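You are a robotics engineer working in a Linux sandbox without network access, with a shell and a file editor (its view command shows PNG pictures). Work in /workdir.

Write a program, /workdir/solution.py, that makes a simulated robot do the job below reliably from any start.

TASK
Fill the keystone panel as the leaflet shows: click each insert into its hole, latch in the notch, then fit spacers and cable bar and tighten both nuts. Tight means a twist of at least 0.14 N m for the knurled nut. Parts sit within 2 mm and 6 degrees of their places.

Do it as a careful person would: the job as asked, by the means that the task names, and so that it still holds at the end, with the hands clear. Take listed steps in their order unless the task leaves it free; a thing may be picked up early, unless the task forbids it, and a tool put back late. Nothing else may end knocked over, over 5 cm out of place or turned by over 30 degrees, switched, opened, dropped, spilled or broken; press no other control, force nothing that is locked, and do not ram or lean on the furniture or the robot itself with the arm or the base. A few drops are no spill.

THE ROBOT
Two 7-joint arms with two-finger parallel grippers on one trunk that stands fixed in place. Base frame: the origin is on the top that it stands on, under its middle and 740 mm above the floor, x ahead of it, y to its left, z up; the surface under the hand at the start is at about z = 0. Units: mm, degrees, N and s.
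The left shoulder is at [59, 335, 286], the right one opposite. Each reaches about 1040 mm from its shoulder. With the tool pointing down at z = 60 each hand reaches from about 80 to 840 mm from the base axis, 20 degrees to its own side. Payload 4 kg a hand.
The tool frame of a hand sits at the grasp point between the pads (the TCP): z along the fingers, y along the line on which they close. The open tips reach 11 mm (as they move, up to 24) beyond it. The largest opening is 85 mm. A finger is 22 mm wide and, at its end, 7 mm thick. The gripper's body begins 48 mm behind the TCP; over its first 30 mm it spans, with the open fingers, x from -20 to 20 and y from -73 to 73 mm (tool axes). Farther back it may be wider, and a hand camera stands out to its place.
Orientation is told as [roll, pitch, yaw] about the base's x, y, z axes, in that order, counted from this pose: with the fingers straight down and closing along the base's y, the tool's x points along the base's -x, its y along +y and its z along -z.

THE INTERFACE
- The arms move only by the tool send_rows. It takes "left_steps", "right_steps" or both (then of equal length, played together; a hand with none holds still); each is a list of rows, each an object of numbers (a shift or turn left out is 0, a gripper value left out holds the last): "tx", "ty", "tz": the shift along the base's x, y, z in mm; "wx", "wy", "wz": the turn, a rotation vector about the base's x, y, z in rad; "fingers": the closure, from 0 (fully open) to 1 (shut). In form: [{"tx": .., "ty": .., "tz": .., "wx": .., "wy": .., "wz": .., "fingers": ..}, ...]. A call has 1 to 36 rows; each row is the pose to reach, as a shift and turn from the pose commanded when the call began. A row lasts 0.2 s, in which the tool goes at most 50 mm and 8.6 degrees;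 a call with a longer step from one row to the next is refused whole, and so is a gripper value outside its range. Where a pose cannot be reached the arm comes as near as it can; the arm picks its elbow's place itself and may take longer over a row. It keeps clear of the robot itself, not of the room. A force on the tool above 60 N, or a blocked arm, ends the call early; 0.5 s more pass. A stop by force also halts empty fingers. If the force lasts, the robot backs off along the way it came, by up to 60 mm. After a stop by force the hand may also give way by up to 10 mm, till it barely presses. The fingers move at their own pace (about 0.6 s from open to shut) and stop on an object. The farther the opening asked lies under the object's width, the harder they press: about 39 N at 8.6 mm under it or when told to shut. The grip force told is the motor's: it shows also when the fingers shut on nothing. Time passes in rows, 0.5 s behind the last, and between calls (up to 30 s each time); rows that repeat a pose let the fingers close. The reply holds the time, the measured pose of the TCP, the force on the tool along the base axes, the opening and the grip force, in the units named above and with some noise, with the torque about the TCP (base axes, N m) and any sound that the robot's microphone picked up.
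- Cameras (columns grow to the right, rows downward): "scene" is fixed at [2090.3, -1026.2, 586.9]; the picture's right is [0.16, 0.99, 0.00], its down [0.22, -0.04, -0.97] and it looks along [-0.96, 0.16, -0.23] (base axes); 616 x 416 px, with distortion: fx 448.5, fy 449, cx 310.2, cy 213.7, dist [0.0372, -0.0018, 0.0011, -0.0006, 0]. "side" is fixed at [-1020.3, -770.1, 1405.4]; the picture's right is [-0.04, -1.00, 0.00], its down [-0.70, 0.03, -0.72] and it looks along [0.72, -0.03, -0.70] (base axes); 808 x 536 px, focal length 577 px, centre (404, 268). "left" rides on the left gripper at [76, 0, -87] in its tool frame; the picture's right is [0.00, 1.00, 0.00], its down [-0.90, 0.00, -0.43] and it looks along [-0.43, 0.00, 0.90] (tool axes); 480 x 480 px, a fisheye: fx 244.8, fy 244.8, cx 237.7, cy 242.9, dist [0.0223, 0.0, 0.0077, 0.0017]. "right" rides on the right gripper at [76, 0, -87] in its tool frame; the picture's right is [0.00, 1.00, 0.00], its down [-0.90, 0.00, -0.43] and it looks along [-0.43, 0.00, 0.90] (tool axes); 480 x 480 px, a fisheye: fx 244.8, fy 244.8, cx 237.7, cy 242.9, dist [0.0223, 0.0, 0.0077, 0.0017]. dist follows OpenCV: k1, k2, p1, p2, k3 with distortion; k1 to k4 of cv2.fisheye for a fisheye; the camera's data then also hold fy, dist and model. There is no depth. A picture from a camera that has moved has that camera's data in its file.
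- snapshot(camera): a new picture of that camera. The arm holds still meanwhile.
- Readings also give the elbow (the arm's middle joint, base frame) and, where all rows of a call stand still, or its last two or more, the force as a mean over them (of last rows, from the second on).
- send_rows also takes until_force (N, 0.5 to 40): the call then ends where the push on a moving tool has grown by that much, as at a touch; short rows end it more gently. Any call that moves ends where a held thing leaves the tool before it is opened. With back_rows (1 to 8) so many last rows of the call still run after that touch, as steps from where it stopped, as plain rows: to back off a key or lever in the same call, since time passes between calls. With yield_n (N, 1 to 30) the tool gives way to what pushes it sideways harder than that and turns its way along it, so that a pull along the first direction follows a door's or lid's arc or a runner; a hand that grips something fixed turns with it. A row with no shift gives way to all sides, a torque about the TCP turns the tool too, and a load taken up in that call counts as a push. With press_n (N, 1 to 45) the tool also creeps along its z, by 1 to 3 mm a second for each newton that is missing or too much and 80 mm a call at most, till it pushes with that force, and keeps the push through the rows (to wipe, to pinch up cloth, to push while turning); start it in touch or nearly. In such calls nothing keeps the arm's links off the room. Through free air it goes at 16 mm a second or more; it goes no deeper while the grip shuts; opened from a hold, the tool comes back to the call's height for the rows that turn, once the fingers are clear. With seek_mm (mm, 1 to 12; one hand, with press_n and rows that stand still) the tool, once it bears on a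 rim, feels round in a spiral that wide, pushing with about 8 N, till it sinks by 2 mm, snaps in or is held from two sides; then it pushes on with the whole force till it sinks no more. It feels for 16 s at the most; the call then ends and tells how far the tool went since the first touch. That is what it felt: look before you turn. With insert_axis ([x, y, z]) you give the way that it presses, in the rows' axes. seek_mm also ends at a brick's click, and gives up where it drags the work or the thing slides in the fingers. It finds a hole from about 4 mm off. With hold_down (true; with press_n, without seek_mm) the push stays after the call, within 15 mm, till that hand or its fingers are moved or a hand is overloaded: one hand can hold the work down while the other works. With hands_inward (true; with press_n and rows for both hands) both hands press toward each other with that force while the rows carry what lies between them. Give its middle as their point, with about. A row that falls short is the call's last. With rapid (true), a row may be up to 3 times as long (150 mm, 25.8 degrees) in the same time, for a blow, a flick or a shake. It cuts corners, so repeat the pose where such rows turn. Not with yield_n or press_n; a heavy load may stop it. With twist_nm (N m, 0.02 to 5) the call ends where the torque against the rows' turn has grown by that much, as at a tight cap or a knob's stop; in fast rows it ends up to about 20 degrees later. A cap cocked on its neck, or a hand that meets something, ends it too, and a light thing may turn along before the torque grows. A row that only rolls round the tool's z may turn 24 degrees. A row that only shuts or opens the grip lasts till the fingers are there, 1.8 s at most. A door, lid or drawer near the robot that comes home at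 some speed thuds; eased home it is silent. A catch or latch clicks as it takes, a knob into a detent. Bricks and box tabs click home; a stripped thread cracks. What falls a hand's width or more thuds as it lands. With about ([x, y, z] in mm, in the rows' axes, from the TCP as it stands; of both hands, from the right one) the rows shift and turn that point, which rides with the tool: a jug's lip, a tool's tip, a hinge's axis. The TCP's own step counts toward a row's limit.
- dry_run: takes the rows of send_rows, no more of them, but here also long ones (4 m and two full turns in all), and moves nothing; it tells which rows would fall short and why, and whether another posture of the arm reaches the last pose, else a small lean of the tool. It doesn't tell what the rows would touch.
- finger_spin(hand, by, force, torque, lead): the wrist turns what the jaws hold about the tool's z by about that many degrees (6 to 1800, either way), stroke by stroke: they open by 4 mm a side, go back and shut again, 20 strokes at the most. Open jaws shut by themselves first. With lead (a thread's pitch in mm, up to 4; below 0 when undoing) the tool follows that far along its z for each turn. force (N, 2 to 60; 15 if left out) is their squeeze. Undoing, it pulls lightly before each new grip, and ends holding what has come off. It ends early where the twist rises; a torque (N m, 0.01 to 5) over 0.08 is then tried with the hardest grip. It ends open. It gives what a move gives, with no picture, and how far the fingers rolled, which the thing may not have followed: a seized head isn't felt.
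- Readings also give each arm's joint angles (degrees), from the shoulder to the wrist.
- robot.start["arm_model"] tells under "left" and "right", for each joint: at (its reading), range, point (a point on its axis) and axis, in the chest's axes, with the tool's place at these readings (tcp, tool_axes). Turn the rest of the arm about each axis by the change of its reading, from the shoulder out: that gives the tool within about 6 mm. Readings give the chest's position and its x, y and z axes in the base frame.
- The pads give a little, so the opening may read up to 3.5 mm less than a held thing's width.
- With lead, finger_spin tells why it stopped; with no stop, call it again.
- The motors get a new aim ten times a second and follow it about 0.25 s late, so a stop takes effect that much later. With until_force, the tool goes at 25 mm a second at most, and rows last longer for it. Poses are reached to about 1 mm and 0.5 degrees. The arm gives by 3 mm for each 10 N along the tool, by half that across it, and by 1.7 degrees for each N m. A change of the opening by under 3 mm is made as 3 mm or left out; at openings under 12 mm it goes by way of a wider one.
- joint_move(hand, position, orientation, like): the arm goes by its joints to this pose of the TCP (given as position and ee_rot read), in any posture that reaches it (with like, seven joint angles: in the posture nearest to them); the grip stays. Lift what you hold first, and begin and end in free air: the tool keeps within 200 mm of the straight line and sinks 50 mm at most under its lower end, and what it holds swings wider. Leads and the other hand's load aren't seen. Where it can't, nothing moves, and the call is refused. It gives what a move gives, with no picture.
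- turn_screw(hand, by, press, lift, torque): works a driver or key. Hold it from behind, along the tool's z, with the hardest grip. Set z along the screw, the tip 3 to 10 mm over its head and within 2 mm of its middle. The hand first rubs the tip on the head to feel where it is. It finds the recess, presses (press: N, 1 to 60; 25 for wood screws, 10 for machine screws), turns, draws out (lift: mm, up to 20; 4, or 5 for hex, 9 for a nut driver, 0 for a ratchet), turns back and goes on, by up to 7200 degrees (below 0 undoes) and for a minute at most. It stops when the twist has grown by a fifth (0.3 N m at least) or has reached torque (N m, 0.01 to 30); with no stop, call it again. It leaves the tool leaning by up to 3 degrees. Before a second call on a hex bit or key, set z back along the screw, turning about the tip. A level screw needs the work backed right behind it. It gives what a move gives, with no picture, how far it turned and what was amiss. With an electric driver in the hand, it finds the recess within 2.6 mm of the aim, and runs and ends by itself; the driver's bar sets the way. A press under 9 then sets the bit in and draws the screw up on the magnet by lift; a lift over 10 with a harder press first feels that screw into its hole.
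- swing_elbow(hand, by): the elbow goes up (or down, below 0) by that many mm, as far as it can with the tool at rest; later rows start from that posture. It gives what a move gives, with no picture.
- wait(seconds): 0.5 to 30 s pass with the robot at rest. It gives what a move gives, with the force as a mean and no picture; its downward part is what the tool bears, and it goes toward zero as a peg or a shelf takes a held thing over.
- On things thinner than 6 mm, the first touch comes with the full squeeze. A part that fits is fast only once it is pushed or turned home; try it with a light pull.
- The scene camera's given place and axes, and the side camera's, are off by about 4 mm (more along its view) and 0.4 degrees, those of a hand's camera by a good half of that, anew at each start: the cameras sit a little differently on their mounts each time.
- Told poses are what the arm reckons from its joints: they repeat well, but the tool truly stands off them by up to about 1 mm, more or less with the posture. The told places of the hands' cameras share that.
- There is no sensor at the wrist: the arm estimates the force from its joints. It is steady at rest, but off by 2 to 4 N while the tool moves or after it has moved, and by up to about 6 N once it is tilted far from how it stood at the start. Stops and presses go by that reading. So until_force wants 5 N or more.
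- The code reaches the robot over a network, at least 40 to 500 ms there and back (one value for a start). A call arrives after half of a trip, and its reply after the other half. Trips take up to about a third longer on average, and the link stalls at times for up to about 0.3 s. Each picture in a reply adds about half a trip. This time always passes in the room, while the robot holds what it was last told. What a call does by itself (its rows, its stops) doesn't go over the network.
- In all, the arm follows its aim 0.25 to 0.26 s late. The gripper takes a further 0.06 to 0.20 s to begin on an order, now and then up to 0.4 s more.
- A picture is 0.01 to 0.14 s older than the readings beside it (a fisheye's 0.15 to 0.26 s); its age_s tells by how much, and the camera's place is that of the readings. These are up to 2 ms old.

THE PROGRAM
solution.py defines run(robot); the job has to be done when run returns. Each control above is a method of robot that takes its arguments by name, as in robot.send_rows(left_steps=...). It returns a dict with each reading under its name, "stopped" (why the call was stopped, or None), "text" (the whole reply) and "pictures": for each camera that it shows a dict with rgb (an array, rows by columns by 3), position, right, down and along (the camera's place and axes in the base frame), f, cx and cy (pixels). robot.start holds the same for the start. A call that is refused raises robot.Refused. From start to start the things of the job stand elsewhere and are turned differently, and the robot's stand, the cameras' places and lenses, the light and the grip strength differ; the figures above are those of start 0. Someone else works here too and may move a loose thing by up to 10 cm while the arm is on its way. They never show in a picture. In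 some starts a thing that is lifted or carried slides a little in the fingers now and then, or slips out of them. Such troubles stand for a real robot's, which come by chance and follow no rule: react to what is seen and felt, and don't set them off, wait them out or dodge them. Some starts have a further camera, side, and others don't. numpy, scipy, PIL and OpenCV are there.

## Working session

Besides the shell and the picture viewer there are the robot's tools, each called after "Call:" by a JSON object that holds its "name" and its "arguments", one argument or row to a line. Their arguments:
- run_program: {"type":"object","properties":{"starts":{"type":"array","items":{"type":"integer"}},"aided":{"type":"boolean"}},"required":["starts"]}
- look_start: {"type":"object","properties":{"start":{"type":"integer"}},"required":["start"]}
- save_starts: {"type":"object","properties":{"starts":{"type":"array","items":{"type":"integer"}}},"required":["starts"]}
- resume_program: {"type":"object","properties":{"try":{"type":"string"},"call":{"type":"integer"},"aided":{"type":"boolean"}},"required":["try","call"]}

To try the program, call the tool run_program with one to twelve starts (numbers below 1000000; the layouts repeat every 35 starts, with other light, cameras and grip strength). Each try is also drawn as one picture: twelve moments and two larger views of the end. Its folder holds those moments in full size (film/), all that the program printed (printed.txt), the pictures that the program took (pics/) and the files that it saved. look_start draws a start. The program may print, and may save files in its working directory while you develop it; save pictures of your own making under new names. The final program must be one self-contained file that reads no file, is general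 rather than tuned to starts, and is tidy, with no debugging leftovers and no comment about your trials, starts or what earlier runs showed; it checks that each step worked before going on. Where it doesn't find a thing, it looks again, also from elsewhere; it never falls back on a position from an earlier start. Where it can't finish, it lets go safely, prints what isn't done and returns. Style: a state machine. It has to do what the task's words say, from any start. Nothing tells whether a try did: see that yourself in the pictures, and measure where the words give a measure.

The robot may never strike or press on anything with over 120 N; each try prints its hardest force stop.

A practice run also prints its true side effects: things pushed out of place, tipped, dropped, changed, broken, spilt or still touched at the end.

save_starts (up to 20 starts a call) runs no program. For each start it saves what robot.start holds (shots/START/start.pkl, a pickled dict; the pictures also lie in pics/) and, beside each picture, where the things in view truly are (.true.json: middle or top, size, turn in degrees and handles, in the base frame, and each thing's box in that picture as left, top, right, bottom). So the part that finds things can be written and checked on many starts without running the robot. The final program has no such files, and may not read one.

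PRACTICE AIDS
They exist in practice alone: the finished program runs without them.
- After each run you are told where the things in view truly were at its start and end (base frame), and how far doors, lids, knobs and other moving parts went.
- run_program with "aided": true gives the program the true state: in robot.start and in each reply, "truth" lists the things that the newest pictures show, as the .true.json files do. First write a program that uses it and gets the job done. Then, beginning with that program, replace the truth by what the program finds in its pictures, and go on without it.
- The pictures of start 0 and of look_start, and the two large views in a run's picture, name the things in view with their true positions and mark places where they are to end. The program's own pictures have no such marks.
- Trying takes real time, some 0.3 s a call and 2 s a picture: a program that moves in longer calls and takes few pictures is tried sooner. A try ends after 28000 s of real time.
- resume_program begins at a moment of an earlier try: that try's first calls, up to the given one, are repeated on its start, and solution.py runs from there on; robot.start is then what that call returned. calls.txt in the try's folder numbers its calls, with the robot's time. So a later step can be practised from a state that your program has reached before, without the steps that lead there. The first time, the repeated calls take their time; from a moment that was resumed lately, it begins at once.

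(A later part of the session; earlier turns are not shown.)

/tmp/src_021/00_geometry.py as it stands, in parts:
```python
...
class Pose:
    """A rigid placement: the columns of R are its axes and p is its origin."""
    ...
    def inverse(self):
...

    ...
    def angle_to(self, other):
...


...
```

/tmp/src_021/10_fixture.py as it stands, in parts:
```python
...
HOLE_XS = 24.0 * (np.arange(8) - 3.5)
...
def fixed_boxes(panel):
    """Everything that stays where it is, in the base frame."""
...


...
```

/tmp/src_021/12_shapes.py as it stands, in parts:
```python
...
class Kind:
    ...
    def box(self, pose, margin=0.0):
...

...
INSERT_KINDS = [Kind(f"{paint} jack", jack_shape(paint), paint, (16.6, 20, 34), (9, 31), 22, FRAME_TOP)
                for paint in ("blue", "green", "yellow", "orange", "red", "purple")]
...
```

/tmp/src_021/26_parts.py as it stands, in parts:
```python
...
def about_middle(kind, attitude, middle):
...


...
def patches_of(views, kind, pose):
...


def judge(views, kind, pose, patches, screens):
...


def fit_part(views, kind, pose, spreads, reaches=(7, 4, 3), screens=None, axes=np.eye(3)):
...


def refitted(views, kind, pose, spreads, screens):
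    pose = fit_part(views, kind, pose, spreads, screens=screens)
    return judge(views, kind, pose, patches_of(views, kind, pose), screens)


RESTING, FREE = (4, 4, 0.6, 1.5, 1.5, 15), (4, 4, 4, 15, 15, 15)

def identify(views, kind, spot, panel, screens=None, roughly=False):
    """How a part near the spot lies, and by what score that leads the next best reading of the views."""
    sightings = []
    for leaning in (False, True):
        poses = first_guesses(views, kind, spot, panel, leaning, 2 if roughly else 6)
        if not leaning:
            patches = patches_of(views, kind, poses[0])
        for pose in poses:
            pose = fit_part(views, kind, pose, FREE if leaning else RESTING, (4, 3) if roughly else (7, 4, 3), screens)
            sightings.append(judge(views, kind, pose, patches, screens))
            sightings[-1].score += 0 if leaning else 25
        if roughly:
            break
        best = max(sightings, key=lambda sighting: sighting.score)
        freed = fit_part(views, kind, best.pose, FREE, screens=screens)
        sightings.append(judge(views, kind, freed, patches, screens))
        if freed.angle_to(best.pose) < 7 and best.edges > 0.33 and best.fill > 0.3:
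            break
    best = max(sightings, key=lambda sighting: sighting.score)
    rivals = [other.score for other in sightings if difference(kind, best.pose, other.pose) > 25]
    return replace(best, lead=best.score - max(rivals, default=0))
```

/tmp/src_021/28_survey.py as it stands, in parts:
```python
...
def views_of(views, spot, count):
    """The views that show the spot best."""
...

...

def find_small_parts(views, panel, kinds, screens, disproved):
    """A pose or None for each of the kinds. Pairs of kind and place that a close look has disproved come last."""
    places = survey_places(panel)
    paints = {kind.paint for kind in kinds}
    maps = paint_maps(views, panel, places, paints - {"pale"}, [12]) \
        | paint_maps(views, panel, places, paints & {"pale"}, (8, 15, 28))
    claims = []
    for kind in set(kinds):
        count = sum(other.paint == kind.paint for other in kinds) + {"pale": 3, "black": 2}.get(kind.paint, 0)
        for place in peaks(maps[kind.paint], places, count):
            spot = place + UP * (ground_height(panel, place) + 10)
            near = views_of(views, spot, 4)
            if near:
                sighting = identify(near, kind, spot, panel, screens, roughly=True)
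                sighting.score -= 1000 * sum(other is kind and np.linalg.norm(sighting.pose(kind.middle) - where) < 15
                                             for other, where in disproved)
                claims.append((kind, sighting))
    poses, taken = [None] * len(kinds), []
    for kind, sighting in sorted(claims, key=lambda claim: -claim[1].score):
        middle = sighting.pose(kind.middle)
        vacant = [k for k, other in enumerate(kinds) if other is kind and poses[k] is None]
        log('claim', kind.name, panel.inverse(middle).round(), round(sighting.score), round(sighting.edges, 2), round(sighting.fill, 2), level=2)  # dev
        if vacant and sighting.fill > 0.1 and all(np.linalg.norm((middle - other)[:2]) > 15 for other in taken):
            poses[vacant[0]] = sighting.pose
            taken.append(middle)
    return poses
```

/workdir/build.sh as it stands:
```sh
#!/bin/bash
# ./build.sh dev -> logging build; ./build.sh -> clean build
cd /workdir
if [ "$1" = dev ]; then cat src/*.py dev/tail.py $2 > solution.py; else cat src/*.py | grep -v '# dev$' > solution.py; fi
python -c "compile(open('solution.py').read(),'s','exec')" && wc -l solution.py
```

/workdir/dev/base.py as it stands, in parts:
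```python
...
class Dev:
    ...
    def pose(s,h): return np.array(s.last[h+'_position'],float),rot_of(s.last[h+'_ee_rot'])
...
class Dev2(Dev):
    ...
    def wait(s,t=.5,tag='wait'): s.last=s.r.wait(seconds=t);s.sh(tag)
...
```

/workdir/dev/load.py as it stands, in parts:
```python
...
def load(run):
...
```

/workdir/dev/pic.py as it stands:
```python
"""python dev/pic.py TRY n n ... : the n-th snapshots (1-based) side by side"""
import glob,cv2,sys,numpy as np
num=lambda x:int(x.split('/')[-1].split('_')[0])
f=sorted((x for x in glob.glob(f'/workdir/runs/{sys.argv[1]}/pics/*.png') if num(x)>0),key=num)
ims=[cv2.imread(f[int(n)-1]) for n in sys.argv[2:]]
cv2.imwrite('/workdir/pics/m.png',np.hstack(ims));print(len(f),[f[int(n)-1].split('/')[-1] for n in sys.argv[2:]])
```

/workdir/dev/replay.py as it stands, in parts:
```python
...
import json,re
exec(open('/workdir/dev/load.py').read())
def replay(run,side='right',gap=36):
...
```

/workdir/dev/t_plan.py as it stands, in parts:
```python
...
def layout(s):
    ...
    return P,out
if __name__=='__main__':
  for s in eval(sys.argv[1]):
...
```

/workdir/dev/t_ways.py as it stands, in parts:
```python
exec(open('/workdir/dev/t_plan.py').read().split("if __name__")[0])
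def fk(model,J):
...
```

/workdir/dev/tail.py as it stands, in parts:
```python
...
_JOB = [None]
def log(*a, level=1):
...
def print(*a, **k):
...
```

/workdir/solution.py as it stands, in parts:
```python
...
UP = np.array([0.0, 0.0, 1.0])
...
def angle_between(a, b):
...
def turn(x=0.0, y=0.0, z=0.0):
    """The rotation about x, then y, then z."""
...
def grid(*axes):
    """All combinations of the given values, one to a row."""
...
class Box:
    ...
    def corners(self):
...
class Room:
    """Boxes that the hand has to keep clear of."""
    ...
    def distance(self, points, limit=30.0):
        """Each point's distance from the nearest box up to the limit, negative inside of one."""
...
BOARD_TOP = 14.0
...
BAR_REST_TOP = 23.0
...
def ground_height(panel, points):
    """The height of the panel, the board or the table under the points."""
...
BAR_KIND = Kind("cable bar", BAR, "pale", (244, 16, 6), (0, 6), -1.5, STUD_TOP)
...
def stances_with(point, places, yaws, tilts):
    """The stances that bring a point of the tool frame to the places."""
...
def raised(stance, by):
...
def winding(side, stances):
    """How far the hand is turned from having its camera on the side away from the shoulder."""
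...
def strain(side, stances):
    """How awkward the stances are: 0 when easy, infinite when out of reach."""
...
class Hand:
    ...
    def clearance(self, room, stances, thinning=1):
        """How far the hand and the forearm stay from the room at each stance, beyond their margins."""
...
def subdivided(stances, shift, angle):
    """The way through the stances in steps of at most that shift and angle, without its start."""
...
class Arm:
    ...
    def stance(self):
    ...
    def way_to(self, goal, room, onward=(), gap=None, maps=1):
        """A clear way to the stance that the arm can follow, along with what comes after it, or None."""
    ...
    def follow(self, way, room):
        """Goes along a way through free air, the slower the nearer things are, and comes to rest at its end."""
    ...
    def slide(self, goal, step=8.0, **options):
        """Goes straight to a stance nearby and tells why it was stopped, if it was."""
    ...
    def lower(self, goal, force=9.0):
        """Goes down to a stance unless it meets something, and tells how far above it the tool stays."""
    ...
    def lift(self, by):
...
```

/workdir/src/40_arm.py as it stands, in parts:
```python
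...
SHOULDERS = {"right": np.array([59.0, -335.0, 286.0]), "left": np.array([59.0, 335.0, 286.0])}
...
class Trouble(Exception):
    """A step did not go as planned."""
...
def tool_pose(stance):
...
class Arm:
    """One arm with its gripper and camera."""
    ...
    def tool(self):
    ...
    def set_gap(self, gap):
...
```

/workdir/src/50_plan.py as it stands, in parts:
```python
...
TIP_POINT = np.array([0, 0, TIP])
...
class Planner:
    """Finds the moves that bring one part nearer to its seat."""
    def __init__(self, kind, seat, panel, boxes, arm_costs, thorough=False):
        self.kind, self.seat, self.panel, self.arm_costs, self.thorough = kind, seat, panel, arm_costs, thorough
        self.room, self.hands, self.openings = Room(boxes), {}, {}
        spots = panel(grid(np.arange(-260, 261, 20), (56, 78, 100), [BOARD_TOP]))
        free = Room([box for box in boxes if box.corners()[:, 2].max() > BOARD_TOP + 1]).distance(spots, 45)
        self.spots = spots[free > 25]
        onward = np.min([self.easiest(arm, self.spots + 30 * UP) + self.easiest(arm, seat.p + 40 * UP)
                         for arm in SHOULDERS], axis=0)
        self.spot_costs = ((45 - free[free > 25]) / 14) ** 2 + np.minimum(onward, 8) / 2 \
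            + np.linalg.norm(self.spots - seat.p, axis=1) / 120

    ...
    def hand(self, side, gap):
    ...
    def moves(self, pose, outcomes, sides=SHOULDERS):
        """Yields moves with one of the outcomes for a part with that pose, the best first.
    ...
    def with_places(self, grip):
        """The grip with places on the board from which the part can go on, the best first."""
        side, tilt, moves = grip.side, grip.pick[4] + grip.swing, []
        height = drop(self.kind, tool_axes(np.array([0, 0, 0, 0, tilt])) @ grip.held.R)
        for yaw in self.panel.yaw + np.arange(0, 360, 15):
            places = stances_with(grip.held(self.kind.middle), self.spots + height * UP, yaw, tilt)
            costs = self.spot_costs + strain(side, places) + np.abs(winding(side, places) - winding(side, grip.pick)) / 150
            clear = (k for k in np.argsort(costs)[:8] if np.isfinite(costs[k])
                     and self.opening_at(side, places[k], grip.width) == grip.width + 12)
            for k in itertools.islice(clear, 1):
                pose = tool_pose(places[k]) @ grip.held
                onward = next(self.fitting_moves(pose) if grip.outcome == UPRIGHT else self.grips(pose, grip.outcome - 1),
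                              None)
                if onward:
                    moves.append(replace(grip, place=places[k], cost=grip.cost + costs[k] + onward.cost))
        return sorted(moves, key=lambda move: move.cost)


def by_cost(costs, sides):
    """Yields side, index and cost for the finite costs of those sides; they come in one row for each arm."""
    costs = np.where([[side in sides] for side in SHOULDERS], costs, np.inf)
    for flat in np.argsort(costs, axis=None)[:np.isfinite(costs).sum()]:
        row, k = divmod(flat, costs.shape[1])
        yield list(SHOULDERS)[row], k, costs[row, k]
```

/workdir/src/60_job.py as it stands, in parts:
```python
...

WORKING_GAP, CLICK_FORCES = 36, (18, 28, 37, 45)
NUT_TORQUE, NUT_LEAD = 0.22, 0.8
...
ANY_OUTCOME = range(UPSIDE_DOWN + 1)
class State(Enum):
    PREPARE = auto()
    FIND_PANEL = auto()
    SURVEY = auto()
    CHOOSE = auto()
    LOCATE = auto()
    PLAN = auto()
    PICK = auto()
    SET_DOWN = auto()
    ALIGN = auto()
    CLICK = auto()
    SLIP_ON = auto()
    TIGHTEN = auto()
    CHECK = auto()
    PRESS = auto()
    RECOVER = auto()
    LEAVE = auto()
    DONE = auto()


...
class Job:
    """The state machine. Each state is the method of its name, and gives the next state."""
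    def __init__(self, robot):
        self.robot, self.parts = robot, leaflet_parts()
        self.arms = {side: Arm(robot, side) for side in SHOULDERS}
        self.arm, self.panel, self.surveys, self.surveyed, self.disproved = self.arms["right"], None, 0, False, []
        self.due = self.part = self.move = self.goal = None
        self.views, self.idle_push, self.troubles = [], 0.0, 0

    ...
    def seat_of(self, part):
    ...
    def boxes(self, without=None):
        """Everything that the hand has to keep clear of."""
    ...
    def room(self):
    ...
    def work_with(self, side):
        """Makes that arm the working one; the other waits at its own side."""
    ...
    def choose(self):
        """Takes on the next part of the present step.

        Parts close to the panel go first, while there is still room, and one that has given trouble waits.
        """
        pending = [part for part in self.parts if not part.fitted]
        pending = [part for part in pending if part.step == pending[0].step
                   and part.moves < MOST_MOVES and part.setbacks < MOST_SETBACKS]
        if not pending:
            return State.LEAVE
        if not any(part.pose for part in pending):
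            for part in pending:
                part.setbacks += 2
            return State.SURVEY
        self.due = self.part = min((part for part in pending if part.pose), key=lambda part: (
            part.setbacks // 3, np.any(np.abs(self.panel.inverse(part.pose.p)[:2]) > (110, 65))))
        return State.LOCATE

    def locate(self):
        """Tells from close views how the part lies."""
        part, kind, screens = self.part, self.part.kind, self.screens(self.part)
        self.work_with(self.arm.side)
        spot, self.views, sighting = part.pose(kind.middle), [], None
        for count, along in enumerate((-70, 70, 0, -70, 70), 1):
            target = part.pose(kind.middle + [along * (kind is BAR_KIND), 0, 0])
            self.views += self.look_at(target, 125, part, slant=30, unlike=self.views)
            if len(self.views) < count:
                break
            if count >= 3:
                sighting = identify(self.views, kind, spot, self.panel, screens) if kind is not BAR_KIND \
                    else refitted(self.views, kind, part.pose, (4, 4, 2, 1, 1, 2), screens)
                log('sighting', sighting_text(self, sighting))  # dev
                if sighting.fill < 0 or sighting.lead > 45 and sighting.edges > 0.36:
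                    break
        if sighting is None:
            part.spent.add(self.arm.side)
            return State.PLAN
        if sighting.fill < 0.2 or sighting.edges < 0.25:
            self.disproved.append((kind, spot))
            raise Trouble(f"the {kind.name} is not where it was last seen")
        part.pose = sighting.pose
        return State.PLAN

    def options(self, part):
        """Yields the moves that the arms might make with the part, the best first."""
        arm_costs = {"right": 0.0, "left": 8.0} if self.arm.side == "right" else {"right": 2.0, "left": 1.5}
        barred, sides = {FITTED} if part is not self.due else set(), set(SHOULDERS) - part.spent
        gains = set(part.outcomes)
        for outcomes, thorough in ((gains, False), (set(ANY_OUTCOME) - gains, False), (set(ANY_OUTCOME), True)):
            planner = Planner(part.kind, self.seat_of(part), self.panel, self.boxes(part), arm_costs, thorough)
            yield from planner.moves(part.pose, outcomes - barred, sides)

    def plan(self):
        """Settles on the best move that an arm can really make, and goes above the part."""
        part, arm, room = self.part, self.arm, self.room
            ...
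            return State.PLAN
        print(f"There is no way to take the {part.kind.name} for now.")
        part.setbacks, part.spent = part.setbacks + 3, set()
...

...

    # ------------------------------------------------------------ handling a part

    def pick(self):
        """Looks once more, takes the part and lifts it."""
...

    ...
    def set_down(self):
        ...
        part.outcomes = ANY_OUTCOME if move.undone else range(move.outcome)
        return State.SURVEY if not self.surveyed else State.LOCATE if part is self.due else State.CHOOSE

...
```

```bash
cd /workdir; grep -B2 "307.8   -3.8" runs/021_start135/log.txt | cut -c1-80; cat > /tmp/t3.py <<'E'
exec(open('/workdir/dev/replay.py').read())
exec(open('/workdir/dev/t_plan.py').read().split("if __name__")[0].replace("exec(open('/workdir/dev/load.py').read())",""))
for run,a,ki,spot,lay in (('021_start117',35,1,(-40,-56,15),12),('021_start116',95,6,(-298,0,18),11),('021_start117',19,0,(254,-50,17),12)):
    view,P,sc=replay(run);k=INSERT_KINDS[ki]
    V=[view(n) for n in range(a,a+3)];s=identify(V,k,P(spot),P,sc);R=P.R.T@s.pose.R
    print(run,P.inverse(s.pose(k.middle)),R.round(2).tolist(),round(s.edges,2))
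    _,parts=layout(lay);boxes=fixed_boxes(P)+[q[0].box(q[1],2.5) for q in parts if np.linalg.norm(q[1](q[0].middle)-s.pose(k.middle))>15]
    for th in (False,True):
        t=time.time()
        for m in itertools.islice(Planner(k,P@Pose(p=(HOLE_XS[ki],0,15)),P,boxes,{'right':0,'left':8},th).moves(s.pose,range(4)),0,7,3):
            print('  ',th,m.side,m.outcome,m.pick.round(),round(m.width),round(m.opening),round(m.cost,1),'skew',round(s.pose.angle_to(tool_pose(m.pick)@m.held)),'tipz',tool_pose(m.pick)(TIP_POINT)[2].round(1))
E
python /tmp/t3.py
```

```text
CHOOSE red jack call 520 pic 111 t 727.4 cpu 74 right J[ 27  25  14 132   2  48 
LOCATE purple jack call 520 pic 111 t 727.4 cpu 74 right J[ 27  25  14 132   2  
    sighting [-307.8   -3.8   18.4] tilt 62 yaw 17 e 0.42 f 1.38 lead 113
021_start117 [-40.46 -55.97  14.94] [[0.11, 0.68, 0.72], [-0.5, -0.59, 0.63], [0.86, -0.43, 0.28]] 0.56
   False right 2 [ 440. -172.   28.  124.  -40.] 34 48 8.6 skew 18 tipz 9.6
   False right 2 [ 437. -168.   33.  124.  -25.] 34 48 8.5 skew 18 tipz 11.2
   False right 2 [ 440. -172.   30.  124.  -35.] 34 48 8.8 skew 18 tipz 10.5
   True right 2 [ 437. -168.   33.  124.  -25.] 34 48 8.5 skew 18 tipz 11.2
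   True right 2 [ 440. -168.   35.  132.  -35.] 34 48 8.6 skew 16 tipz 14.9
   True right 2 [ 441. -170.   33.  132.  -40.] 34 48 9.0 skew 16 tipz 14.7
021_start116 [-298.46    0.05   18.53] [[-0.66, 0.57, -0.49], [-0.0, 0.65, 0.76], [0.75, 0.51, -0.43]] 0.59
   False right 2 [165. -95.  40. 138.  15.] 20 36 19.4 skew 30 tipz 16.6
   False right 2 [167. -97.  40. 138.   8.] 20 41 20.2 skew 30 tipz 16.1
   False right 2 [169. -97.  41. 303.  -8.] 20 35 22.0 skew 34 tipz 17.1
   True right 2 [ 173. -100.   41.  213.   -5.] 34 49 18.4 skew 25 tipz 16.5
   True right 2 [ 173. -100.   41.  206.   -5.] 34 50 19.0 skew 26 tipz 16.5
   True right 2 [165. -95.  40. 138.  15.] 20 36 19.4 skew 30 tipz 16.6
021_start117 [254.74 -50.64  17.66] [[-0.14, -0.96, -0.24], [-0.56, 0.28, -0.78], [0.81, 0.03, -0.58]] 0.48
   False right 2 [ 723. -157.   39.  434.  -15.] 20 29 3.6 skew 2 tipz 15.7
   False right 2 [ 723. -157.   39.  254.   15.] 20 29 4.1 skew 2 tipz 15.7
   False right 2 [ 722. -161.   39.  254.   25.] 20 29 3.7 skew 2 tipz 17.2
   True right 2 [ 723. -157.   39.  434.  -15.] 20 29 3.6 skew 2 tipz 15.7
   True right 2 [ 723. -157.   39.  254.   15.] 20 29 4.1 skew 2 tipz 15.7
   True right 2 [ 723. -157.   39.  434.  -20.] 20 34 3.6 skew 2 tipz 16.3
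```

```bash
cd /workdir; grep -A22 "LOCATE cable" runs/021_start108/log.txt | cut -c1-170; cat > dev/inject.py <<'E'

# fault injection (practice only): FITTED_N parts are in place already; DROPS = [(kind name, share of the way)]
exec(open('/workdir/dev/inject_cfg.txt').read()) if False else None
_fp = Job.find_panel
def _find_panel(self):
    _JOB[0] = self
    s = _fp(self)
    for part in self.parts[:FITTED_N]: part.fitted, part.pose = True, self.seat_of(part)
    return s
Job.find_panel = _find_panel
_follow = Arm.follow
def _drop_follow(self, way, room):
    job = _JOB[0]
    if self.load and DROPS and DROPS[0][0] in job.part.kind.name:
        share = DROPS.pop(0)[1]
        _follow(self, way[:max(1, int(share * len(way)))], room)
        log('DROP at', job.panel.inverse(self.tool.p).round())
        self.set_gap(self.gap + 6); self.set_gap(0)
        raise Trouble('injected slip')
    _follow(self, way, room)
Arm.follow = _drop_follow
E
sed -i '/inject_cfg/d' dev/inject.py; cat > inj.sh <<'E'
#!/bin/bash
# ./inj.sh N "[('bar',0.5)]"
cd /workdir; (echo "FITTED_N, DROPS = $1, $2"; cat dev/inject.py) > /tmp/inj.py; ./build.sh dev /tmp/inj.py
E
chmod +x inj.sh; ./inj.sh 10 "[('bar',0.02),('bar',0.55)]"
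```

```text
LOCATE cable bar call 836 pic 175 t 1089.0 cpu 72 right J[ 33  40  21  98 -20  45  14]
    sighting [  0.4 136.   25.7] tilt 0 yaw 0 e 0.69 f 1.12 lead inf
PLAN cable bar call 845 pic 178 t 1096.0 cpu 72 right J[ 49  47  22  89 -26  59 -16]
    move right out 0 pick [470.  36.  45. 180.   0.] place [ 469. -100.   79.  180.    0.] w 16 o 28 c 0.3
PICK cable bar call 848 pic 178 t 1099.2 cpu 72 right J[ 57  48  27  83 -24  55 -24]
    last look [0.23 0.05 0.04] 1.43 0.74
    grip 16.1 16 [-0.   -0.51  0.53]
    in hand d [0.68 0.22 0.  ] rot [ 0.   -0.08  0.16] e [ 0.77 74.  ]
ALIGN cable bar call 854 pic 180 t 1104.6 cpu 73 right J[ 56  48  26  83 -24  55 -23]
    in hand d [ 0.49 -0.03  0.13] rot [ 0.   -0.47 -0.1 ] e [ 0.43 74.  ]
    panel [-0.18  0.16  0.01] -0.04 [  0.46 153.  ]
    aimed [ 0.   -0.03  2.36  0.3  -0.08]
SLIP_ON cable bar call 861 pic 181 t 1111.6 cpu 73 right J[ 47  38  27 100 -22  48  -9]
    entered 6.2 0.8 [0.2  0.27]
    down -0.2 1.9
CHECK cable bar call 866 pic 181 t 1118.7 cpu 73 right J[ 49  35  29  99 -21  51 -10]
    check [-1.   0.8 59.1] tilt 0 yaw 0 e 0.59 f 0.01 lead inf 1.3 0.3
CHOOSE cable bar call 872 pic 183 t 1123.1 cpu 73 right J[ 39  47  28  81 -28  70 -19]
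LOCATE nut call 872 pic 183 t 1123.1 cpu 73 right J[ 39  47  28  81 -28  70 -19]
    sighting [244.3  63.4  21.3] tilt 0 yaw 1 e 0.60 f 1.36 lead 248
PLAN nut call 881 pic 186 t 1130.6 cpu 73 right J[ 28  68  25  35 -23  79   2]
    move right out 1 pick [714. -36.  44. 195.  15.] place [369. -22.  44. 135.  15.] w 20 o 32 c 1.8
PICK nut call 884 pic 186 t 1134.3 cpu 74 right J[ 36  59  25  59 -24  51   3]
2082 solution.py
```

Call:
{"name": "resume_program", "arguments": {
  "try": "021_start108",
  "call": 836
}}

```text
start 108: the program crashed; ended at 1089 s after 0 calls; force stops 0; side effects: none; picture: runs/025_start108/film.png
truly, at the start (base frame, mm): bar spacer middle [664.0, -146.0, 20.0], turned -15.0 degrees; bar spacer middle [520.0, -191.0, 20.0], turned 25.0 degrees; cable bar middle [470.0, 36.0, 26.0], turned 0.0 degrees; panel jack middle [678.0, 31.0, 23.0], turned -59.0 degrees; panel jack middle [276.0, -10.0, 23.0], turned 116.0 degrees; panel jack middle [330.0, -26.0, 31.0], turned 12.0 degrees; coax coupler middle [498.0, -26.0, 31.0], turned -5.0 degrees; panel jack middle [207.0, -166.0, 9.0], turned -43.0 degrees; panel jack middle [721.0, -80.0, 23.0], turned -92.0 degrees; panel jack middle [146.0, -61.0, 9.0], turned 119.0 degrees; blanking insert middle [562.0, -189.0, 9.0], turned -49.0 degrees; knurled nut middle [714.0, -36.0, 22.0], turned -174.0 degrees; knurled nut middle [793.0, -94.0, 8.0], turned 38.0 degrees; keystone panel leaflet middle [466.0, 190.0, 133.0], turned -4.0 degrees; keystone panel middle [470.0, -100.0, 41.0], turned 0.0 degrees; panel work board middle [470.0, -38.0, 14.0], turned 0.0 degrees
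truly, at the end (base frame, mm): bar spacer middle [581.0, -100.0, 36.0], turned -16.0 degrees; bar spacer middle [357.0, -100.0, 36.0], turned 35.0 degrees; cable bar middle [470.0, 36.0, 26.0], turned 0.0 degrees; panel jack middle [386.0, -100.0, 32.0], turned 0.0 degrees; panel jack middle [410.0, -100.0, 32.0], turned 0.0 degrees; panel jack middle [434.0, -100.0, 32.0], turned 0.0 degrees; coax coupler middle [458.0, -100.0, 32.0], turned 0.0 degrees; panel jack middle [482.0, -100.0, 32.0], turned 0.0 degrees; panel jack middle [506.0, -100.0, 32.0], turned 0.0 degrees; panel jack middle [530.0, -100.0, 32.0], turned 1.0 degrees; blanking insert middle [554.0, -100.0, 26.0], turned 0.0 degrees; knurled nut middle [714.0, -36.0, 22.0], turned -174.0 degrees; knurled nut middle [793.0, -94.0, 8.0], turned 38.0 degrees; keystone panel middle [470.0, -100.0, 41.0], turned 0.0 degrees; panel work board middle [470.0, -38.0, 14.0], turned 0.0 degrees; keystone panel leaflet middle [466.0, 190.0, 133.0], turned -4.0 degrees
Traceback (most recent call last):
  File "solution.py", line 2059, in run
    job = Job(Counted(robot))
  File "solution.py", line 1558, in __init__
    self.arms = {side: Arm(robot, side) for side in SHOULDERS}
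                       ~~~^^^^^^^^^^^^^
  File "solution.py", line 1067, in __init__
    self.camera_offset = told_camera(robot.start["pictures"][side]).p - self.tool(CAMERA_MOUNT.p)
                                     ~~~~~~~~~~~~~~~~~~~~~~~^^^^^^
KeyError: 'left'
```

```bash
cd /workdir; cat >> dev/inject.py <<'E'
_run = run
def run(robot):
    robot.start.update(robot.wait(seconds=0.5))
    robot.start['pictures'] = {side: robot.snapshot(camera=side)['pictures'][side] for side in SHOULDERS}
    _run(robot)
E
./inj.sh 10 "[('bar',0.02),('bar',0.55)]"
```

```text
2087 solution.py
```

Call:
{"name": "resume_program", "arguments": {
  "try": "021_start108",
  "call": 836
}}

```text
start 108: the program ran to its end; ended at 1165 s after 57 calls; force stops 0; side effects: none; picture: runs/026_start108/film.png
truly, at the start (base frame, mm): bar spacer middle [664.0, -146.0, 20.0], turned -15.0 degrees; bar spacer middle [520.0, -191.0, 20.0], turned 25.0 degrees; cable bar middle [470.0, 36.0, 26.0], turned 0.0 degrees; panel jack middle [678.0, 31.0, 23.0], turned -59.0 degrees; panel jack middle [276.0, -10.0, 23.0], turned 116.0 degrees; panel jack middle [330.0, -26.0, 31.0], turned 12.0 degrees; coax coupler middle [498.0, -26.0, 31.0], turned -5.0 degrees; panel jack middle [207.0, -166.0, 9.0], turned -43.0 degrees; panel jack middle [721.0, -80.0, 23.0], turned -92.0 degrees; panel jack middle [146.0, -61.0, 9.0], turned 119.0 degrees; blanking insert middle [562.0, -189.0, 9.0], turned -49.0 degrees; knurled nut middle [714.0, -36.0, 22.0], turned -174.0 degrees; knurled nut middle [793.0, -94.0, 8.0], turned 38.0 degrees; keystone panel leaflet middle [466.0, 190.0, 133.0], turned -4.0 degrees; keystone panel middle [470.0, -100.0, 41.0],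 turned 0.0 degrees; panel work board middle [470.0, -38.0, 14.0], turned 0.0 degrees
truly, at the end (base frame, mm): bar spacer middle [581.0, -100.0, 36.0], turned -16.0 degrees; bar spacer middle [357.0, -100.0, 36.0], turned 35.0 degrees; cable bar middle [470.0, 36.0, 26.0], turned 0.0 degrees; panel jack middle [386.0, -100.0, 32.0], turned 0.0 degrees; panel jack middle [410.0, -100.0, 32.0], turned 0.0 degrees; panel jack middle [434.0, -100.0, 32.0], turned 0.0 degrees; coax coupler middle [458.0, -100.0, 32.0], turned 0.0 degrees; panel jack middle [482.0, -100.0, 32.0], turned 0.0 degrees; panel jack middle [506.0, -100.0, 32.0], turned 0.0 degrees; panel jack middle [530.0, -100.0, 32.0], turned 1.0 degrees; blanking insert middle [554.0, -100.0, 26.0], turned 0.0 degrees; knurled nut middle [714.0, -36.0, 22.0], turned -174.0 degrees; knurled nut middle [793.0, -94.0, 8.0], turned 38.0 degrees
FIND_PANEL: the panel was not found
FIND_PANEL: the panel was not found
FIND_PANEL: the panel was not found
Not done: blue jack, green jack, yellow jack, coax coupler, orange jack, red jack, purple jack, blanking insert, spacer, spacer, cable bar, nut, nut
calls 54 pics 12 t 1165.0 cpu 20
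```

```bash
cd /workdir; sed -i 's/^    s = _fp(self)$/    self.panel, s = Pose(p=(470, -100, 0)), State.SURVEY/' dev/inject.py; ./inj.sh 10 "[('bar',0.02),('bar',0.55)]"
```

```text
2087 solution.py
```

Call:
{"name": "resume_program", "arguments": {
  "try": "021_start108",
  "call": 836
}}

```text
start 108: the program ran to its end; ended at 1757 s after 343 calls; force stops 0; side effects: none; picture: runs/027_start108/film.png
truly, at the start (base frame, mm): bar spacer middle [664.0, -146.0, 20.0], turned -15.0 degrees; bar spacer middle [520.0, -191.0, 20.0], turned 25.0 degrees; cable bar middle [470.0, 36.0, 26.0], turned 0.0 degrees; panel jack middle [678.0, 31.0, 23.0], turned -59.0 degrees; panel jack middle [276.0, -10.0, 23.0], turned 116.0 degrees; panel jack middle [330.0, -26.0, 31.0], turned 12.0 degrees; coax coupler middle [498.0, -26.0, 31.0], turned -5.0 degrees; panel jack middle [207.0, -166.0, 9.0], turned -43.0 degrees; panel jack middle [721.0, -80.0, 23.0], turned -92.0 degrees; panel jack middle [146.0, -61.0, 9.0], turned 119.0 degrees; blanking insert middle [562.0, -189.0, 9.0], turned -49.0 degrees; knurled nut middle [714.0, -36.0, 22.0], turned -174.0 degrees; knurled nut middle [793.0, -94.0, 8.0], turned 38.0 degrees; keystone panel leaflet middle [466.0, 190.0, 133.0], turned -4.0 degrees; keystone panel middle [470.0, -100.0, 41.0], turned 0.0 degrees; panel work board middle [470.0, -38.0, 14.0], turned 0.0 degrees
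truly, at the end (base frame, mm): bar spacer middle [581.0, -100.0, 36.0], turned -16.0 degrees; bar spacer middle [357.0, -99.0, 36.0], turned 35.0 degrees; cable bar middle [470.0, -100.0, 59.0], turned 0.0 degrees; panel jack middle [386.0, -100.0, 32.0], turned 0.0 degrees; panel jack middle [410.0, -100.0, 32.0], turned 0.0 degrees; panel jack middle [434.0, -100.0, 32.0], turned 0.0 degrees; coax coupler middle [458.0, -100.0, 32.0], turned 0.0 degrees; panel jack middle [482.0, -100.0, 32.0], turned 0.0 degrees; panel jack middle [506.0, -100.0, 32.0], turned 0.0 degrees; panel jack middle [530.0, -100.0, 32.0], turned 0.0 degrees; blanking insert middle [554.0, -100.0, 26.0], turned 0.0 degrees; knurled nut middle [358.0, -99.0, 69.0], turned 102.0 degrees; knurled nut middle [582.0, -100.0, 69.0], turned 53.0 degrees; keystone panel middle [470.0, -100.0, 41.0], turned 0.0 degrees; panel work board middle [470.0, -38.0, 14.0], turned 0.0 degrees; keystone panel leaflet middle [466.0, 190.0, 133.0], turned -4.0 degrees
ALIGN: injected slip
ALIGN: injected slip
The panel is filled and both nuts are tight.
calls 340 pics 79 t 1756.8 cpu 13
```

```bash
cd /workdir; grep -v "claim" runs/027_start108/log.txt | grep -E "DROP|!!|survey|sighting|move|calib|check" | cut -c1-170 | head -24;  ./inj.sh 10 "[('bar',0.8),('bar',1.0),('nut',0.6),('nut',0.99),('nut',0.99),('nut',0.9)]"
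```

```text
    calibrated right 7 [469.53 -99.3   -0.03] 0.09 [-3.19 -0.77  0.06] (np.float64(0.5260901133279215), np.float64(1048.0))
    survey 10 [('cab', (1, 137, 26)), ('nut', (245, 63, 21)), ('nut', (324, 5, 7))]
    sighting [  1.5 135.1  26.6] tilt 0 yaw -0 e 0.58 f 1.17 lead inf
    move right out 0 pick [471.  36.  46. 180.   0.] place [470. -99.  79. 180.   0.] w 16 o 28 c 0.3
    DROP at [  1. 128.  74.]
!! ALIGN: injected slip
    survey 10 [('cab', (1, 128, 27)), ('nut', (244, 63, 22)), ('nut', (324, 5, 7))]
    sighting [  1.2 128.2  26.8] tilt 1 yaw 0 e 0.49 f 1.10 lead inf
    move right out 0 pick [471.  29.  46. 180.   0.] place [470. -99.  79. 180.   0.] w 16 o 28 c 0.3
    DROP at [ 0. 58. 99.]
!! ALIGN: injected slip
    survey 10 [('cab', (1, 58, 17)), ('nut', (244, 63, 21)), ('nut', (323, 5, 7))]
    sighting [ 0.4 58.  17.3] tilt 0 yaw -0 e 0.49 f 0.98 lead inf
    move right out 0 pick [470. -41.  40. 180.   0.] place [470. -99.  81. 180.   0.] w 16 o 28 c 0.2
    check [-0.1  0.5 58.7] tilt 0 yaw 0 e 0.64 f 0.01 lead inf 0.6 0.5
    sighting [244.1  62.7  21.3] tilt 0 yaw 4 e 0.54 f 1.33 lead 221
    move right out 1 pick [714. -36.  44. 195.  15.] place [370. -22.  44. 135.  15.] w 20 o 32 c 1.8
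    sighting [-100.2   78.1   22.1] tilt 1 yaw 4 e 0.48 f 1.22 lead 214
    move right out 0 pick [369. -21.  43. 225.   0.] place [358. -99.  91. 225.   0.] w 20 o 32 c 0.3
    check [-112.2   -0.1   69.6] tilt 0 yaw 0 e 0.55 f 0.18 lead inf 0.3 0.4
    sighting [323.7   4.5   6.9] tilt 0 yaw 3 e 0.44 f 0.97 lead 242
    move right out 1 pick [791. -97.  29. 225.  25.] place [629. -47.  44. 255.  25.] w 20 o 32 c 1.4
    sighting [161.1  55.9  22. ] tilt 1 yaw -2 e 0.52 f 1.28 lead 240
    move right out 0 pick [631. -43.  43. 210.   0.] place [582. -99.  91. 210.   0.] w 20 o 32 c 0.1
2087 solution.py
```

Call:
{"name": "resume_program", "arguments": {
  "try": "021_start108",
  "call": 836
}}

```text
start 108: the program ran to its end; ended at 1272 s after 201 calls; force stops 0; side effects: none; picture: runs/028_start108/film.png
truly, at the start (base frame, mm): bar spacer middle [664.0, -146.0, 20.0], turned -15.0 degrees; bar spacer middle [520.0, -191.0, 20.0], turned 25.0 degrees; cable bar middle [470.0, 36.0, 26.0], turned 0.0 degrees; panel jack middle [678.0, 31.0, 23.0], turned -59.0 degrees; panel jack middle [276.0, -10.0, 23.0], turned 116.0 degrees; panel jack middle [330.0, -26.0, 31.0], turned 12.0 degrees; coax coupler middle [498.0, -26.0, 31.0], turned -5.0 degrees; panel jack middle [207.0, -166.0, 9.0], turned -43.0 degrees; panel jack middle [721.0, -80.0, 23.0], turned -92.0 degrees; panel jack middle [146.0, -61.0, 9.0], turned 119.0 degrees; blanking insert middle [562.0, -189.0, 9.0], turned -49.0 degrees; knurled nut middle [714.0, -36.0, 22.0], turned -174.0 degrees; knurled nut middle [793.0, -94.0, 8.0], turned 38.0 degrees; keystone panel leaflet middle [466.0, 190.0, 133.0], turned -4.0 degrees; keystone panel middle [470.0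, -100.0, 41.0], turned 0.0 degrees; panel work board middle [470.0, -38.0, 14.0], turned 0.0 degrees
truly, at the end (base frame, mm): bar spacer middle [581.0, -100.0, 36.0], turned -16.0 degrees; bar spacer middle [357.0, -100.0, 36.0], turned 35.0 degrees; cable bar middle [470.0, -73.0, 25.0], turned 0.0 degrees; panel jack middle [386.0, -100.0, 32.0], turned 0.0 degrees; panel jack middle [410.0, -100.0, 32.0], turned 0.0 degrees; panel jack middle [434.0, -100.0, 32.0], turned 0.0 degrees; coax coupler middle [458.0, -100.0, 32.0], turned 0.0 degrees; panel jack middle [482.0, -100.0, 32.0], turned 0.0 degrees; panel jack middle [506.0, -100.0, 32.0], turned 0.0 degrees; panel jack middle [530.0, -100.0, 32.0], turned 1.0 degrees; blanking insert middle [554.0, -100.0, 26.0], turned 0.0 degrees; knurled nut middle [714.0, -36.0, 22.0], turned -174.0 degrees; knurled nut middle [793.0, -94.0, 8.0], turned 38.0 degrees; panel work board middle [470.0, -38.0, 14.0], turned 0.0 degrees; keystone panel middle [470.0, -100.0, 41.0], turned 0.0 degrees; keystone panel leaflet middle [466.0, 190.0, 133.0], turned -4.0 degrees
PICK: the right arm was stopped as it rose: stopped in row 4 (right hand): the held thing left the tool; the commanded pose is now the measured one
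ALIGN: injected slip
There is no way to take the cable bar for now.
There is no way to take the cable bar for now.
There is no way to take the cable bar for now.
Not done: cable bar, nut, nut
calls 198 pics 56 t 1271.7 cpu 10
```

```bash
cd /workdir; grep -v "claim" runs/028_start108/log.txt | grep -E "DROP|!!|survey|sighting|move|calib|check" | cut -c1-170 | head -24; python dev/pic.py 028_start108 54 55 56
```

```text
    calibrated right 7 [469.66 -99.33  -0.03] 0.01 [-2.98 -1.38  0.83] (np.float64(0.5262780966511822), np.float64(1022.0))
    survey 10 [('cab', (1, 137, 25)), ('nut', (245, 64, 21)), ('nut', (324, 6, 7))]
    sighting [  1.3 135.3  25.1] tilt 0 yaw -0 e 0.62 f 1.18 lead inf
    move right out 0 pick [471.  36.  45. 180.   0.] place [470. -99.  79. 180.   0.] w 16 o 28 c 0.3
!! PICK: the right arm was stopped as it rose: stopped in row 4 (right hand): the held thing left the tool; the commanded pose is now the measured one
    survey 10 [('cab', (1, 135, 25)), ('nut', (245, 64, 21)), ('nut', (323, 6, 7))]
    sighting [ -0.  135.4  26.6] tilt 1 yaw -0 e 0.48 f 1.00 lead inf
    move right out 0 pick [470.  36.  46. 180.   0.] place [470. -99.  79. 180.   0.] w 16 o 28 c 0.3
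    DROP at [ -1.  27. 111.]
!! ALIGN: injected slip
    survey 10 [('cab', (0, 27, 26)), ('nut', (244, 63, 21)), ('nut', (323, 5, 7))]
    sighting [ 0.  27.1 25.5] tilt 1 yaw -0 e 0.58 f 0.70 lead inf
!! There is no way to take the cable bar for now.
    sighting [-0.6 26.9 24.7] tilt 1 yaw -0 e 0.57 f 0.56 lead inf
!! There is no way to take the cable bar for now.
    sighting [-0.2 26.9 24.9] tilt 1 yaw -0 e 0.52 f 0.52 lead inf
!! There is no way to take the cable bar for now.
!! Not done: cable bar, nut, nut
59 ['1082_right.png', '1085_right.png', '1088_right.png']
```

View /workdir/pics/m.png

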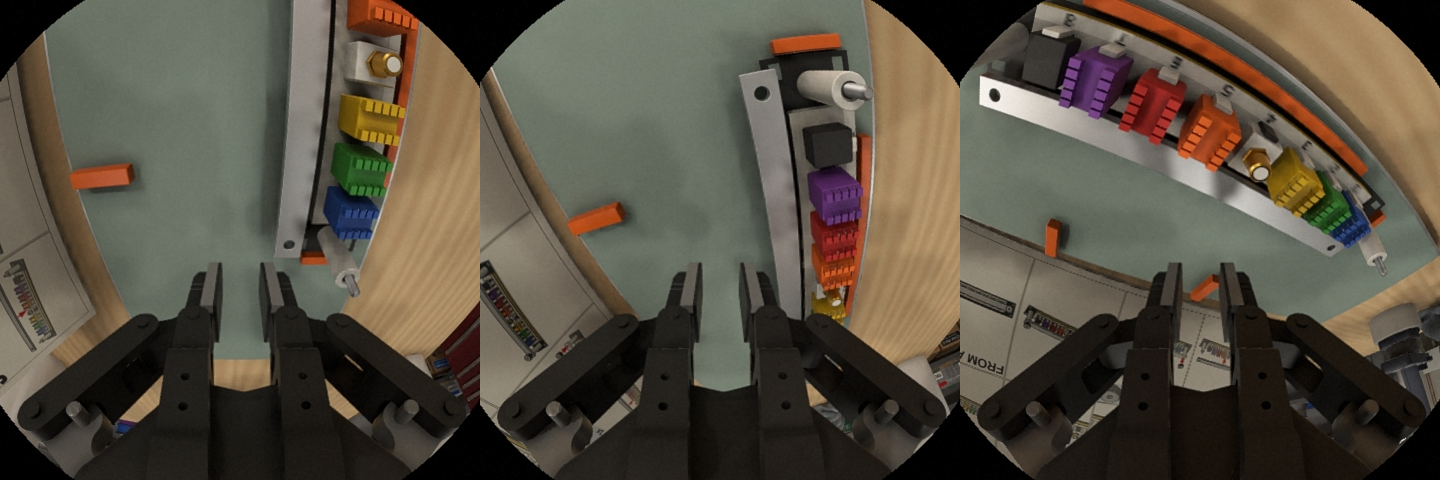

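```bash
cd /workdir; cp -r src /tmp/src_028; python - <<'E'
def sub(f,a,b,n=1):
    s=open(f).read();assert s.count(a)>=1,(f,a);open(f,'w').write(s.replace(a,b,n))
def between(f,a,b,new):
    s=open(f).read();i=s.index(a);j=s.index(b,i);open(f,'w').write(s[:i]+new+s[j:])
f='src/28_survey.py'
between(f,'    sightings = []\n    for height in (BAR_REST_TOP','def find_small_parts','''    level = [Pose(panel.R @ turn(z=yaw), place + UP * height) for height in (BAR_REST_TOP, ground_height(panel, place))]
    on_panel = [panel @ about_middle(BAR_KIND, turn(x=roll), [0, y, z]) for y, z, roll in np.vstack([
        grid((-38, -30, -22, 22, 30), [29], (-45, 0, 45, 90)), grid(range(-14, 15, 7), (52, 59, 71), [0])])]
    sightings = []
    for poses, spreads in ((level, (8, 8, 1, 0.5, 0.5, 3)), (level + on_panel, BAR_ADRIFT)):
        for pose in poses:
            near = views_of(views, pose.p, 5)
            if near:
                pose = fit_part(near, BAR_KIND, pose, spreads, (9, 6, 4, 3), screens, pose.R)
                sightings.append(judge(near, BAR_KIND, pose, patches_of(near, BAR_KIND, pose), screens))
        best = max(sightings, key=lambda sighting: sighting.edges, default=None)
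        if best: log('bar', panel.inverse(best.pose(BAR_KIND.middle)).round(), angle_between(best.pose.R[:, 2], UP).round(), round(best.edges, 2), round(best.fill, 2))  # dev
        if best and best.edges > 0.45:
            break
    return best.pose if best and best.edges > 0.25 else None


''')
f='src/26_parts.py'
sub(f,'''RESTING, FREE = (4, 4, 0.6, 1.5, 1.5, 15), (4, 4, 4, 15, 15, 15)''','''RESTING, FREE, BAR_ADRIFT = (4, 4, 0.6, 1.5, 1.5, 15), (4, 4, 4, 15, 15, 15), (6, 6, 4, 15, 3, 3)''')
sub(f,'''    pose = fit_part(views, kind, pose, spreads, screens=screens)
    return judge(''','''    pose = fit_part(views, kind, pose, spreads, screens=screens, axes=pose.R)
    return judge(''')
f='src/50_plan.py'
sub(f,'''        free = Room([box for box in boxes if box.corners()[:, 2].max() > BOARD_TOP + 1]).distance(spots, 45)
''','''        self.standing = Room([box for box in boxes if box.corners()[:, 2].max() > BOARD_TOP + 1])
        free = self.standing.distance(spots, 45)
''')
sub(f,'''        return sorted(moves, key=lambda move: move.cost)
''','''        return sorted(moves, key=lambda move: move.cost)

    def drags(self, pose):
        """Yields side, start and end of the ways to draw a part into the open with the shut fingertips on it."""
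        kind, middle = self.kind, pose(self.kind.middle)
        skin, shares = kind.box(pose).skin(6) + 2 * UP, np.linspace(0, 1, 8)[:, None]
        top = middle + UP * np.min(np.array(kind.size) / 2 / (np.abs(pose.R[2]) + 1e-9))
        shifts = [turn(z=self.panel.yaw + bearing) @ [length, 0, 0] for bearing, length in grid(range(0, 360, 30), (30, 55))]
        touching = min(self.room.distance(skin).min(), 0) - 1
        shifts = [shift for shift in shifts if self.room.distance(skin[:, None] + shares * shift).min() > touching]
        shifts.sort(key=lambda shift: np.linalg.norm(shift) / 10
                    - self.standing.distance((skin + shift) * [1, 1, 0] + BOARD_TOP * UP).min())
        starts = stances_with(TIP_POINT, top, *grid(self.panel.yaw + np.arange(0, 360, 30), (0, -12, 12)).T)
        for shift in shifts:
            ends = starts + np.r_[shift, 0, 0]
            costs = np.array([strain(side, starts) + strain(side, ends) + np.abs(starts[:, 4]) / 12
                              + np.abs(winding(side, starts)) / 180 + self.arm_costs[side] for side in SHOULDERS])
            for side, k, _ in by_cost(costs, SHOULDERS):
                way = subdivided([raised(starts[k], 40), starts[k], ends[k], raised(ends[k], 40)], 8, 5)
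                if self.hand(side, 0).clearance(self.room, way).min() > 0.5:
                    yield side, starts[k], ends[k]
''')
f='src/60_job.py'
sub(f,'''    PICK = auto()
''','''    DRAG = auto()
    PICK = auto()
''')
sub(f,'self.due = self.part = self.move = self.goal = None','self.part = self.move = self.goal = None')
sub(f,'self.due = self.part = min(','self.part = min(')
sub(f,'''(4, 4, 2, 1, 1, 2), screens)''','''BAR_ADRIFT, screens)''')
sub(f,'''State.SURVEY if not self.surveyed else State.LOCATE if part is self.due else State.CHOOSE''','''State.LOCATE if self.surveyed else State.SURVEY''')
between(f,'    def options(self, part):','    def plan(self):','''    def planner(self, thorough=False):
        arm_costs = {"right": 0.0, "left": 8.0} if self.arm.side == "right" else {"right": 2.0, "left": 1.5}
        return Planner(self.part.kind, self.seat_of(self.part), self.panel, self.boxes(self.part), arm_costs, thorough)

    def options(self, part):
        """Yields the moves that the arms might make with the part, the best first."""
        gains = set(part.outcomes)
        for outcomes, thorough in ((gains, False), (set(ANY_OUTCOME) - gains, False), (set(ANY_OUTCOME), True)):
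            yield from self.planner(thorough).moves(part.pose, outcomes, set(SHOULDERS) - part.spent)

''')
between(f,'''        print(f"There is no way to take the {part.kind.name} for now.")''','    # ------------------------------------------------------------ handling a part','''        return State.DRAG

''')
sub(f,'''    def pick(self):''','''    def drag(self):
        """Draws a part that the jaws cannot get round into the open."""
        part = self.part
        part.setbacks, part.spent = part.setbacks + 2, set()
        for side, start, end in itertools.islice(self.planner().drags(part.pose), 12):
            self.work_with(side)
            arm, above = self.arm, raised(start, 40)
            way = arm.way_to(above, self.room, [start, end])
            if way is not None:
                log('drag', side, start.round(), (end - start).round())  # dev
                arm.follow(way, self.room)
                arm.set_gap(0)
                self.idle_push = arm.push
                arm.lower(raised(start, -6), 6)
                log('touch', (arm.stance - start).round(1), round(arm.push - self.idle_push, 1))  # dev
                arm.slide(arm.stance + end - start, 2.0, press_n=DRAG_FORCE, insert_axis=[0, 0, -1])
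                log('dragged', (arm.stance - start).round(1), round(arm.push - self.idle_push, 1), arm.reply['stopped'])  # dev
                arm.lift(above[2] - arm.stance[2])
                arm.set_gap(WORKING_GAP)
                return State.SURVEY
        print(f"There is no way to take the {part.kind.name} for now.")
        return State.CHOOSE

    def pick(self):''')
sub(f,'''WORKING_GAP, CLICK_FORCES = 36, (18, 28, 37, 45)''','''WORKING_GAP, DRAG_FORCE, CLICK_FORCES = 36, 7, (18, 28, 37, 45)''')
E
grep -n "due" src/*.py; python - <<'E'
s=open('/workdir/dev/inject.py').read()
s=s.replace("""        _follow(self, way[:max(1, int(share * len(way)))], room)
""","""        if isinstance(share, tuple):
            _follow(self, way, room)
            goal = way[-1].copy(); goal[:3] += job.panel.R @ share
            _follow(self, subdivided([self.stance, goal], 8, 5), room)
        else:
            _follow(self, way[:max(1, int(share * len(way)))], room)
""").replace("DROPS[0][0] in job.part.kind.name:","DROPS[0][0] in job.part.kind.name and (job.move.outcome == 0 or not isinstance(DROPS[0][1], tuple)):")
open('/workdir/dev/inject.py','w').write(s)
E
./inj.sh 10 "[('bar',(0,27,0)),('bar',(0,14,0)),('bar',(0,7,0)),('bar',(0,2,0))]"; sed -i 's/^MOST_MOVES, MOST_SETBACKS, MOST_TROUBLES = .*/MOST_MOVES, MOST_SETBACKS, MOST_TROUBLES = 16, 18, 40/' solution.py
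```

```text
2133 solution.py
```

Call:
{"name": "resume_program", "arguments": {
  "try": "021_start108",
  "call": 836
}}

```text
start 108: the program ran to its end; ended at 1722 s after 650 calls; force stops 0; side effects: none; picture: runs/029_start108/film.png
truly, at the start (base frame, mm): bar spacer middle [664.0, -146.0, 20.0], turned -15.0 degrees; bar spacer middle [520.0, -191.0, 20.0], turned 25.0 degrees; cable bar middle [470.0, 36.0, 26.0], turned 0.0 degrees; panel jack middle [678.0, 31.0, 23.0], turned -59.0 degrees; panel jack middle [276.0, -10.0, 23.0], turned 116.0 degrees; panel jack middle [330.0, -26.0, 31.0], turned 12.0 degrees; coax coupler middle [498.0, -26.0, 31.0], turned -5.0 degrees; panel jack middle [207.0, -166.0, 9.0], turned -43.0 degrees; panel jack middle [721.0, -80.0, 23.0], turned -92.0 degrees; panel jack middle [146.0, -61.0, 9.0], turned 119.0 degrees; blanking insert middle [562.0, -189.0, 9.0], turned -49.0 degrees; knurled nut middle [714.0, -36.0, 22.0], turned -174.0 degrees; knurled nut middle [793.0, -94.0, 8.0], turned 38.0 degrees; keystone panel leaflet middle [466.0, 190.0, 133.0], turned -4.0 degrees; keystone panel middle [470.0, -100.0, 41.0], turned 0.0 degrees; panel work board middle [470.0, -38.0, 14.0], turned 0.0 degrees
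truly, at the end (base frame, mm): bar spacer middle [581.0, -100.0, 36.0], turned -16.0 degrees; bar spacer middle [357.0, -100.0, 36.0], turned 35.0 degrees; cable bar middle [535.0, -35.0, 17.0], turned 2.0 degrees; panel jack middle [386.0, -100.0, 32.0], turned 0.0 degrees; panel jack middle [410.0, -100.0, 32.0], turned 0.0 degrees; panel jack middle [434.0, -100.0, 32.0], turned 0.0 degrees; coax coupler middle [458.0, -100.0, 32.0], turned 0.0 degrees; panel jack middle [482.0, -100.0, 32.0], turned 0.0 degrees; panel jack middle [506.0, -100.0, 32.0], turned 0.0 degrees; panel jack middle [530.0, -100.0, 32.0], turned 1.0 degrees; blanking insert middle [554.0, -100.0, 26.0], turned 0.0 degrees; knurled nut middle [714.0, -36.0, 22.0], turned -174.0 degrees; knurled nut middle [793.0, -94.0, 8.0], turned 38.0 degrees; panel work board middle [470.0, -38.0, 14.0], turned 0.0 degrees; keystone panel middle [470.0, -100.0, 41.0], turned 0.0 degrees; keystone panel leaflet middle [466.0, 190.0, 133.0], turned -4.0 degrees
ALIGN: injected slip
LOCATE: the cable bar is not where it was last seen
LOCATE: the cable bar is not where it was last seen
LOCATE: the cable bar is not where it was last seen
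LOCATE: the cable bar is not where it was last seen
LOCATE: the cable bar is not where it was last seen
LOCATE: the cable bar is not where it was last seen
LOCATE: the cable bar is not where it was last seen
Not done: cable bar, nut, nut
calls 647 pics 188 t 1722.0 cpu 64
```

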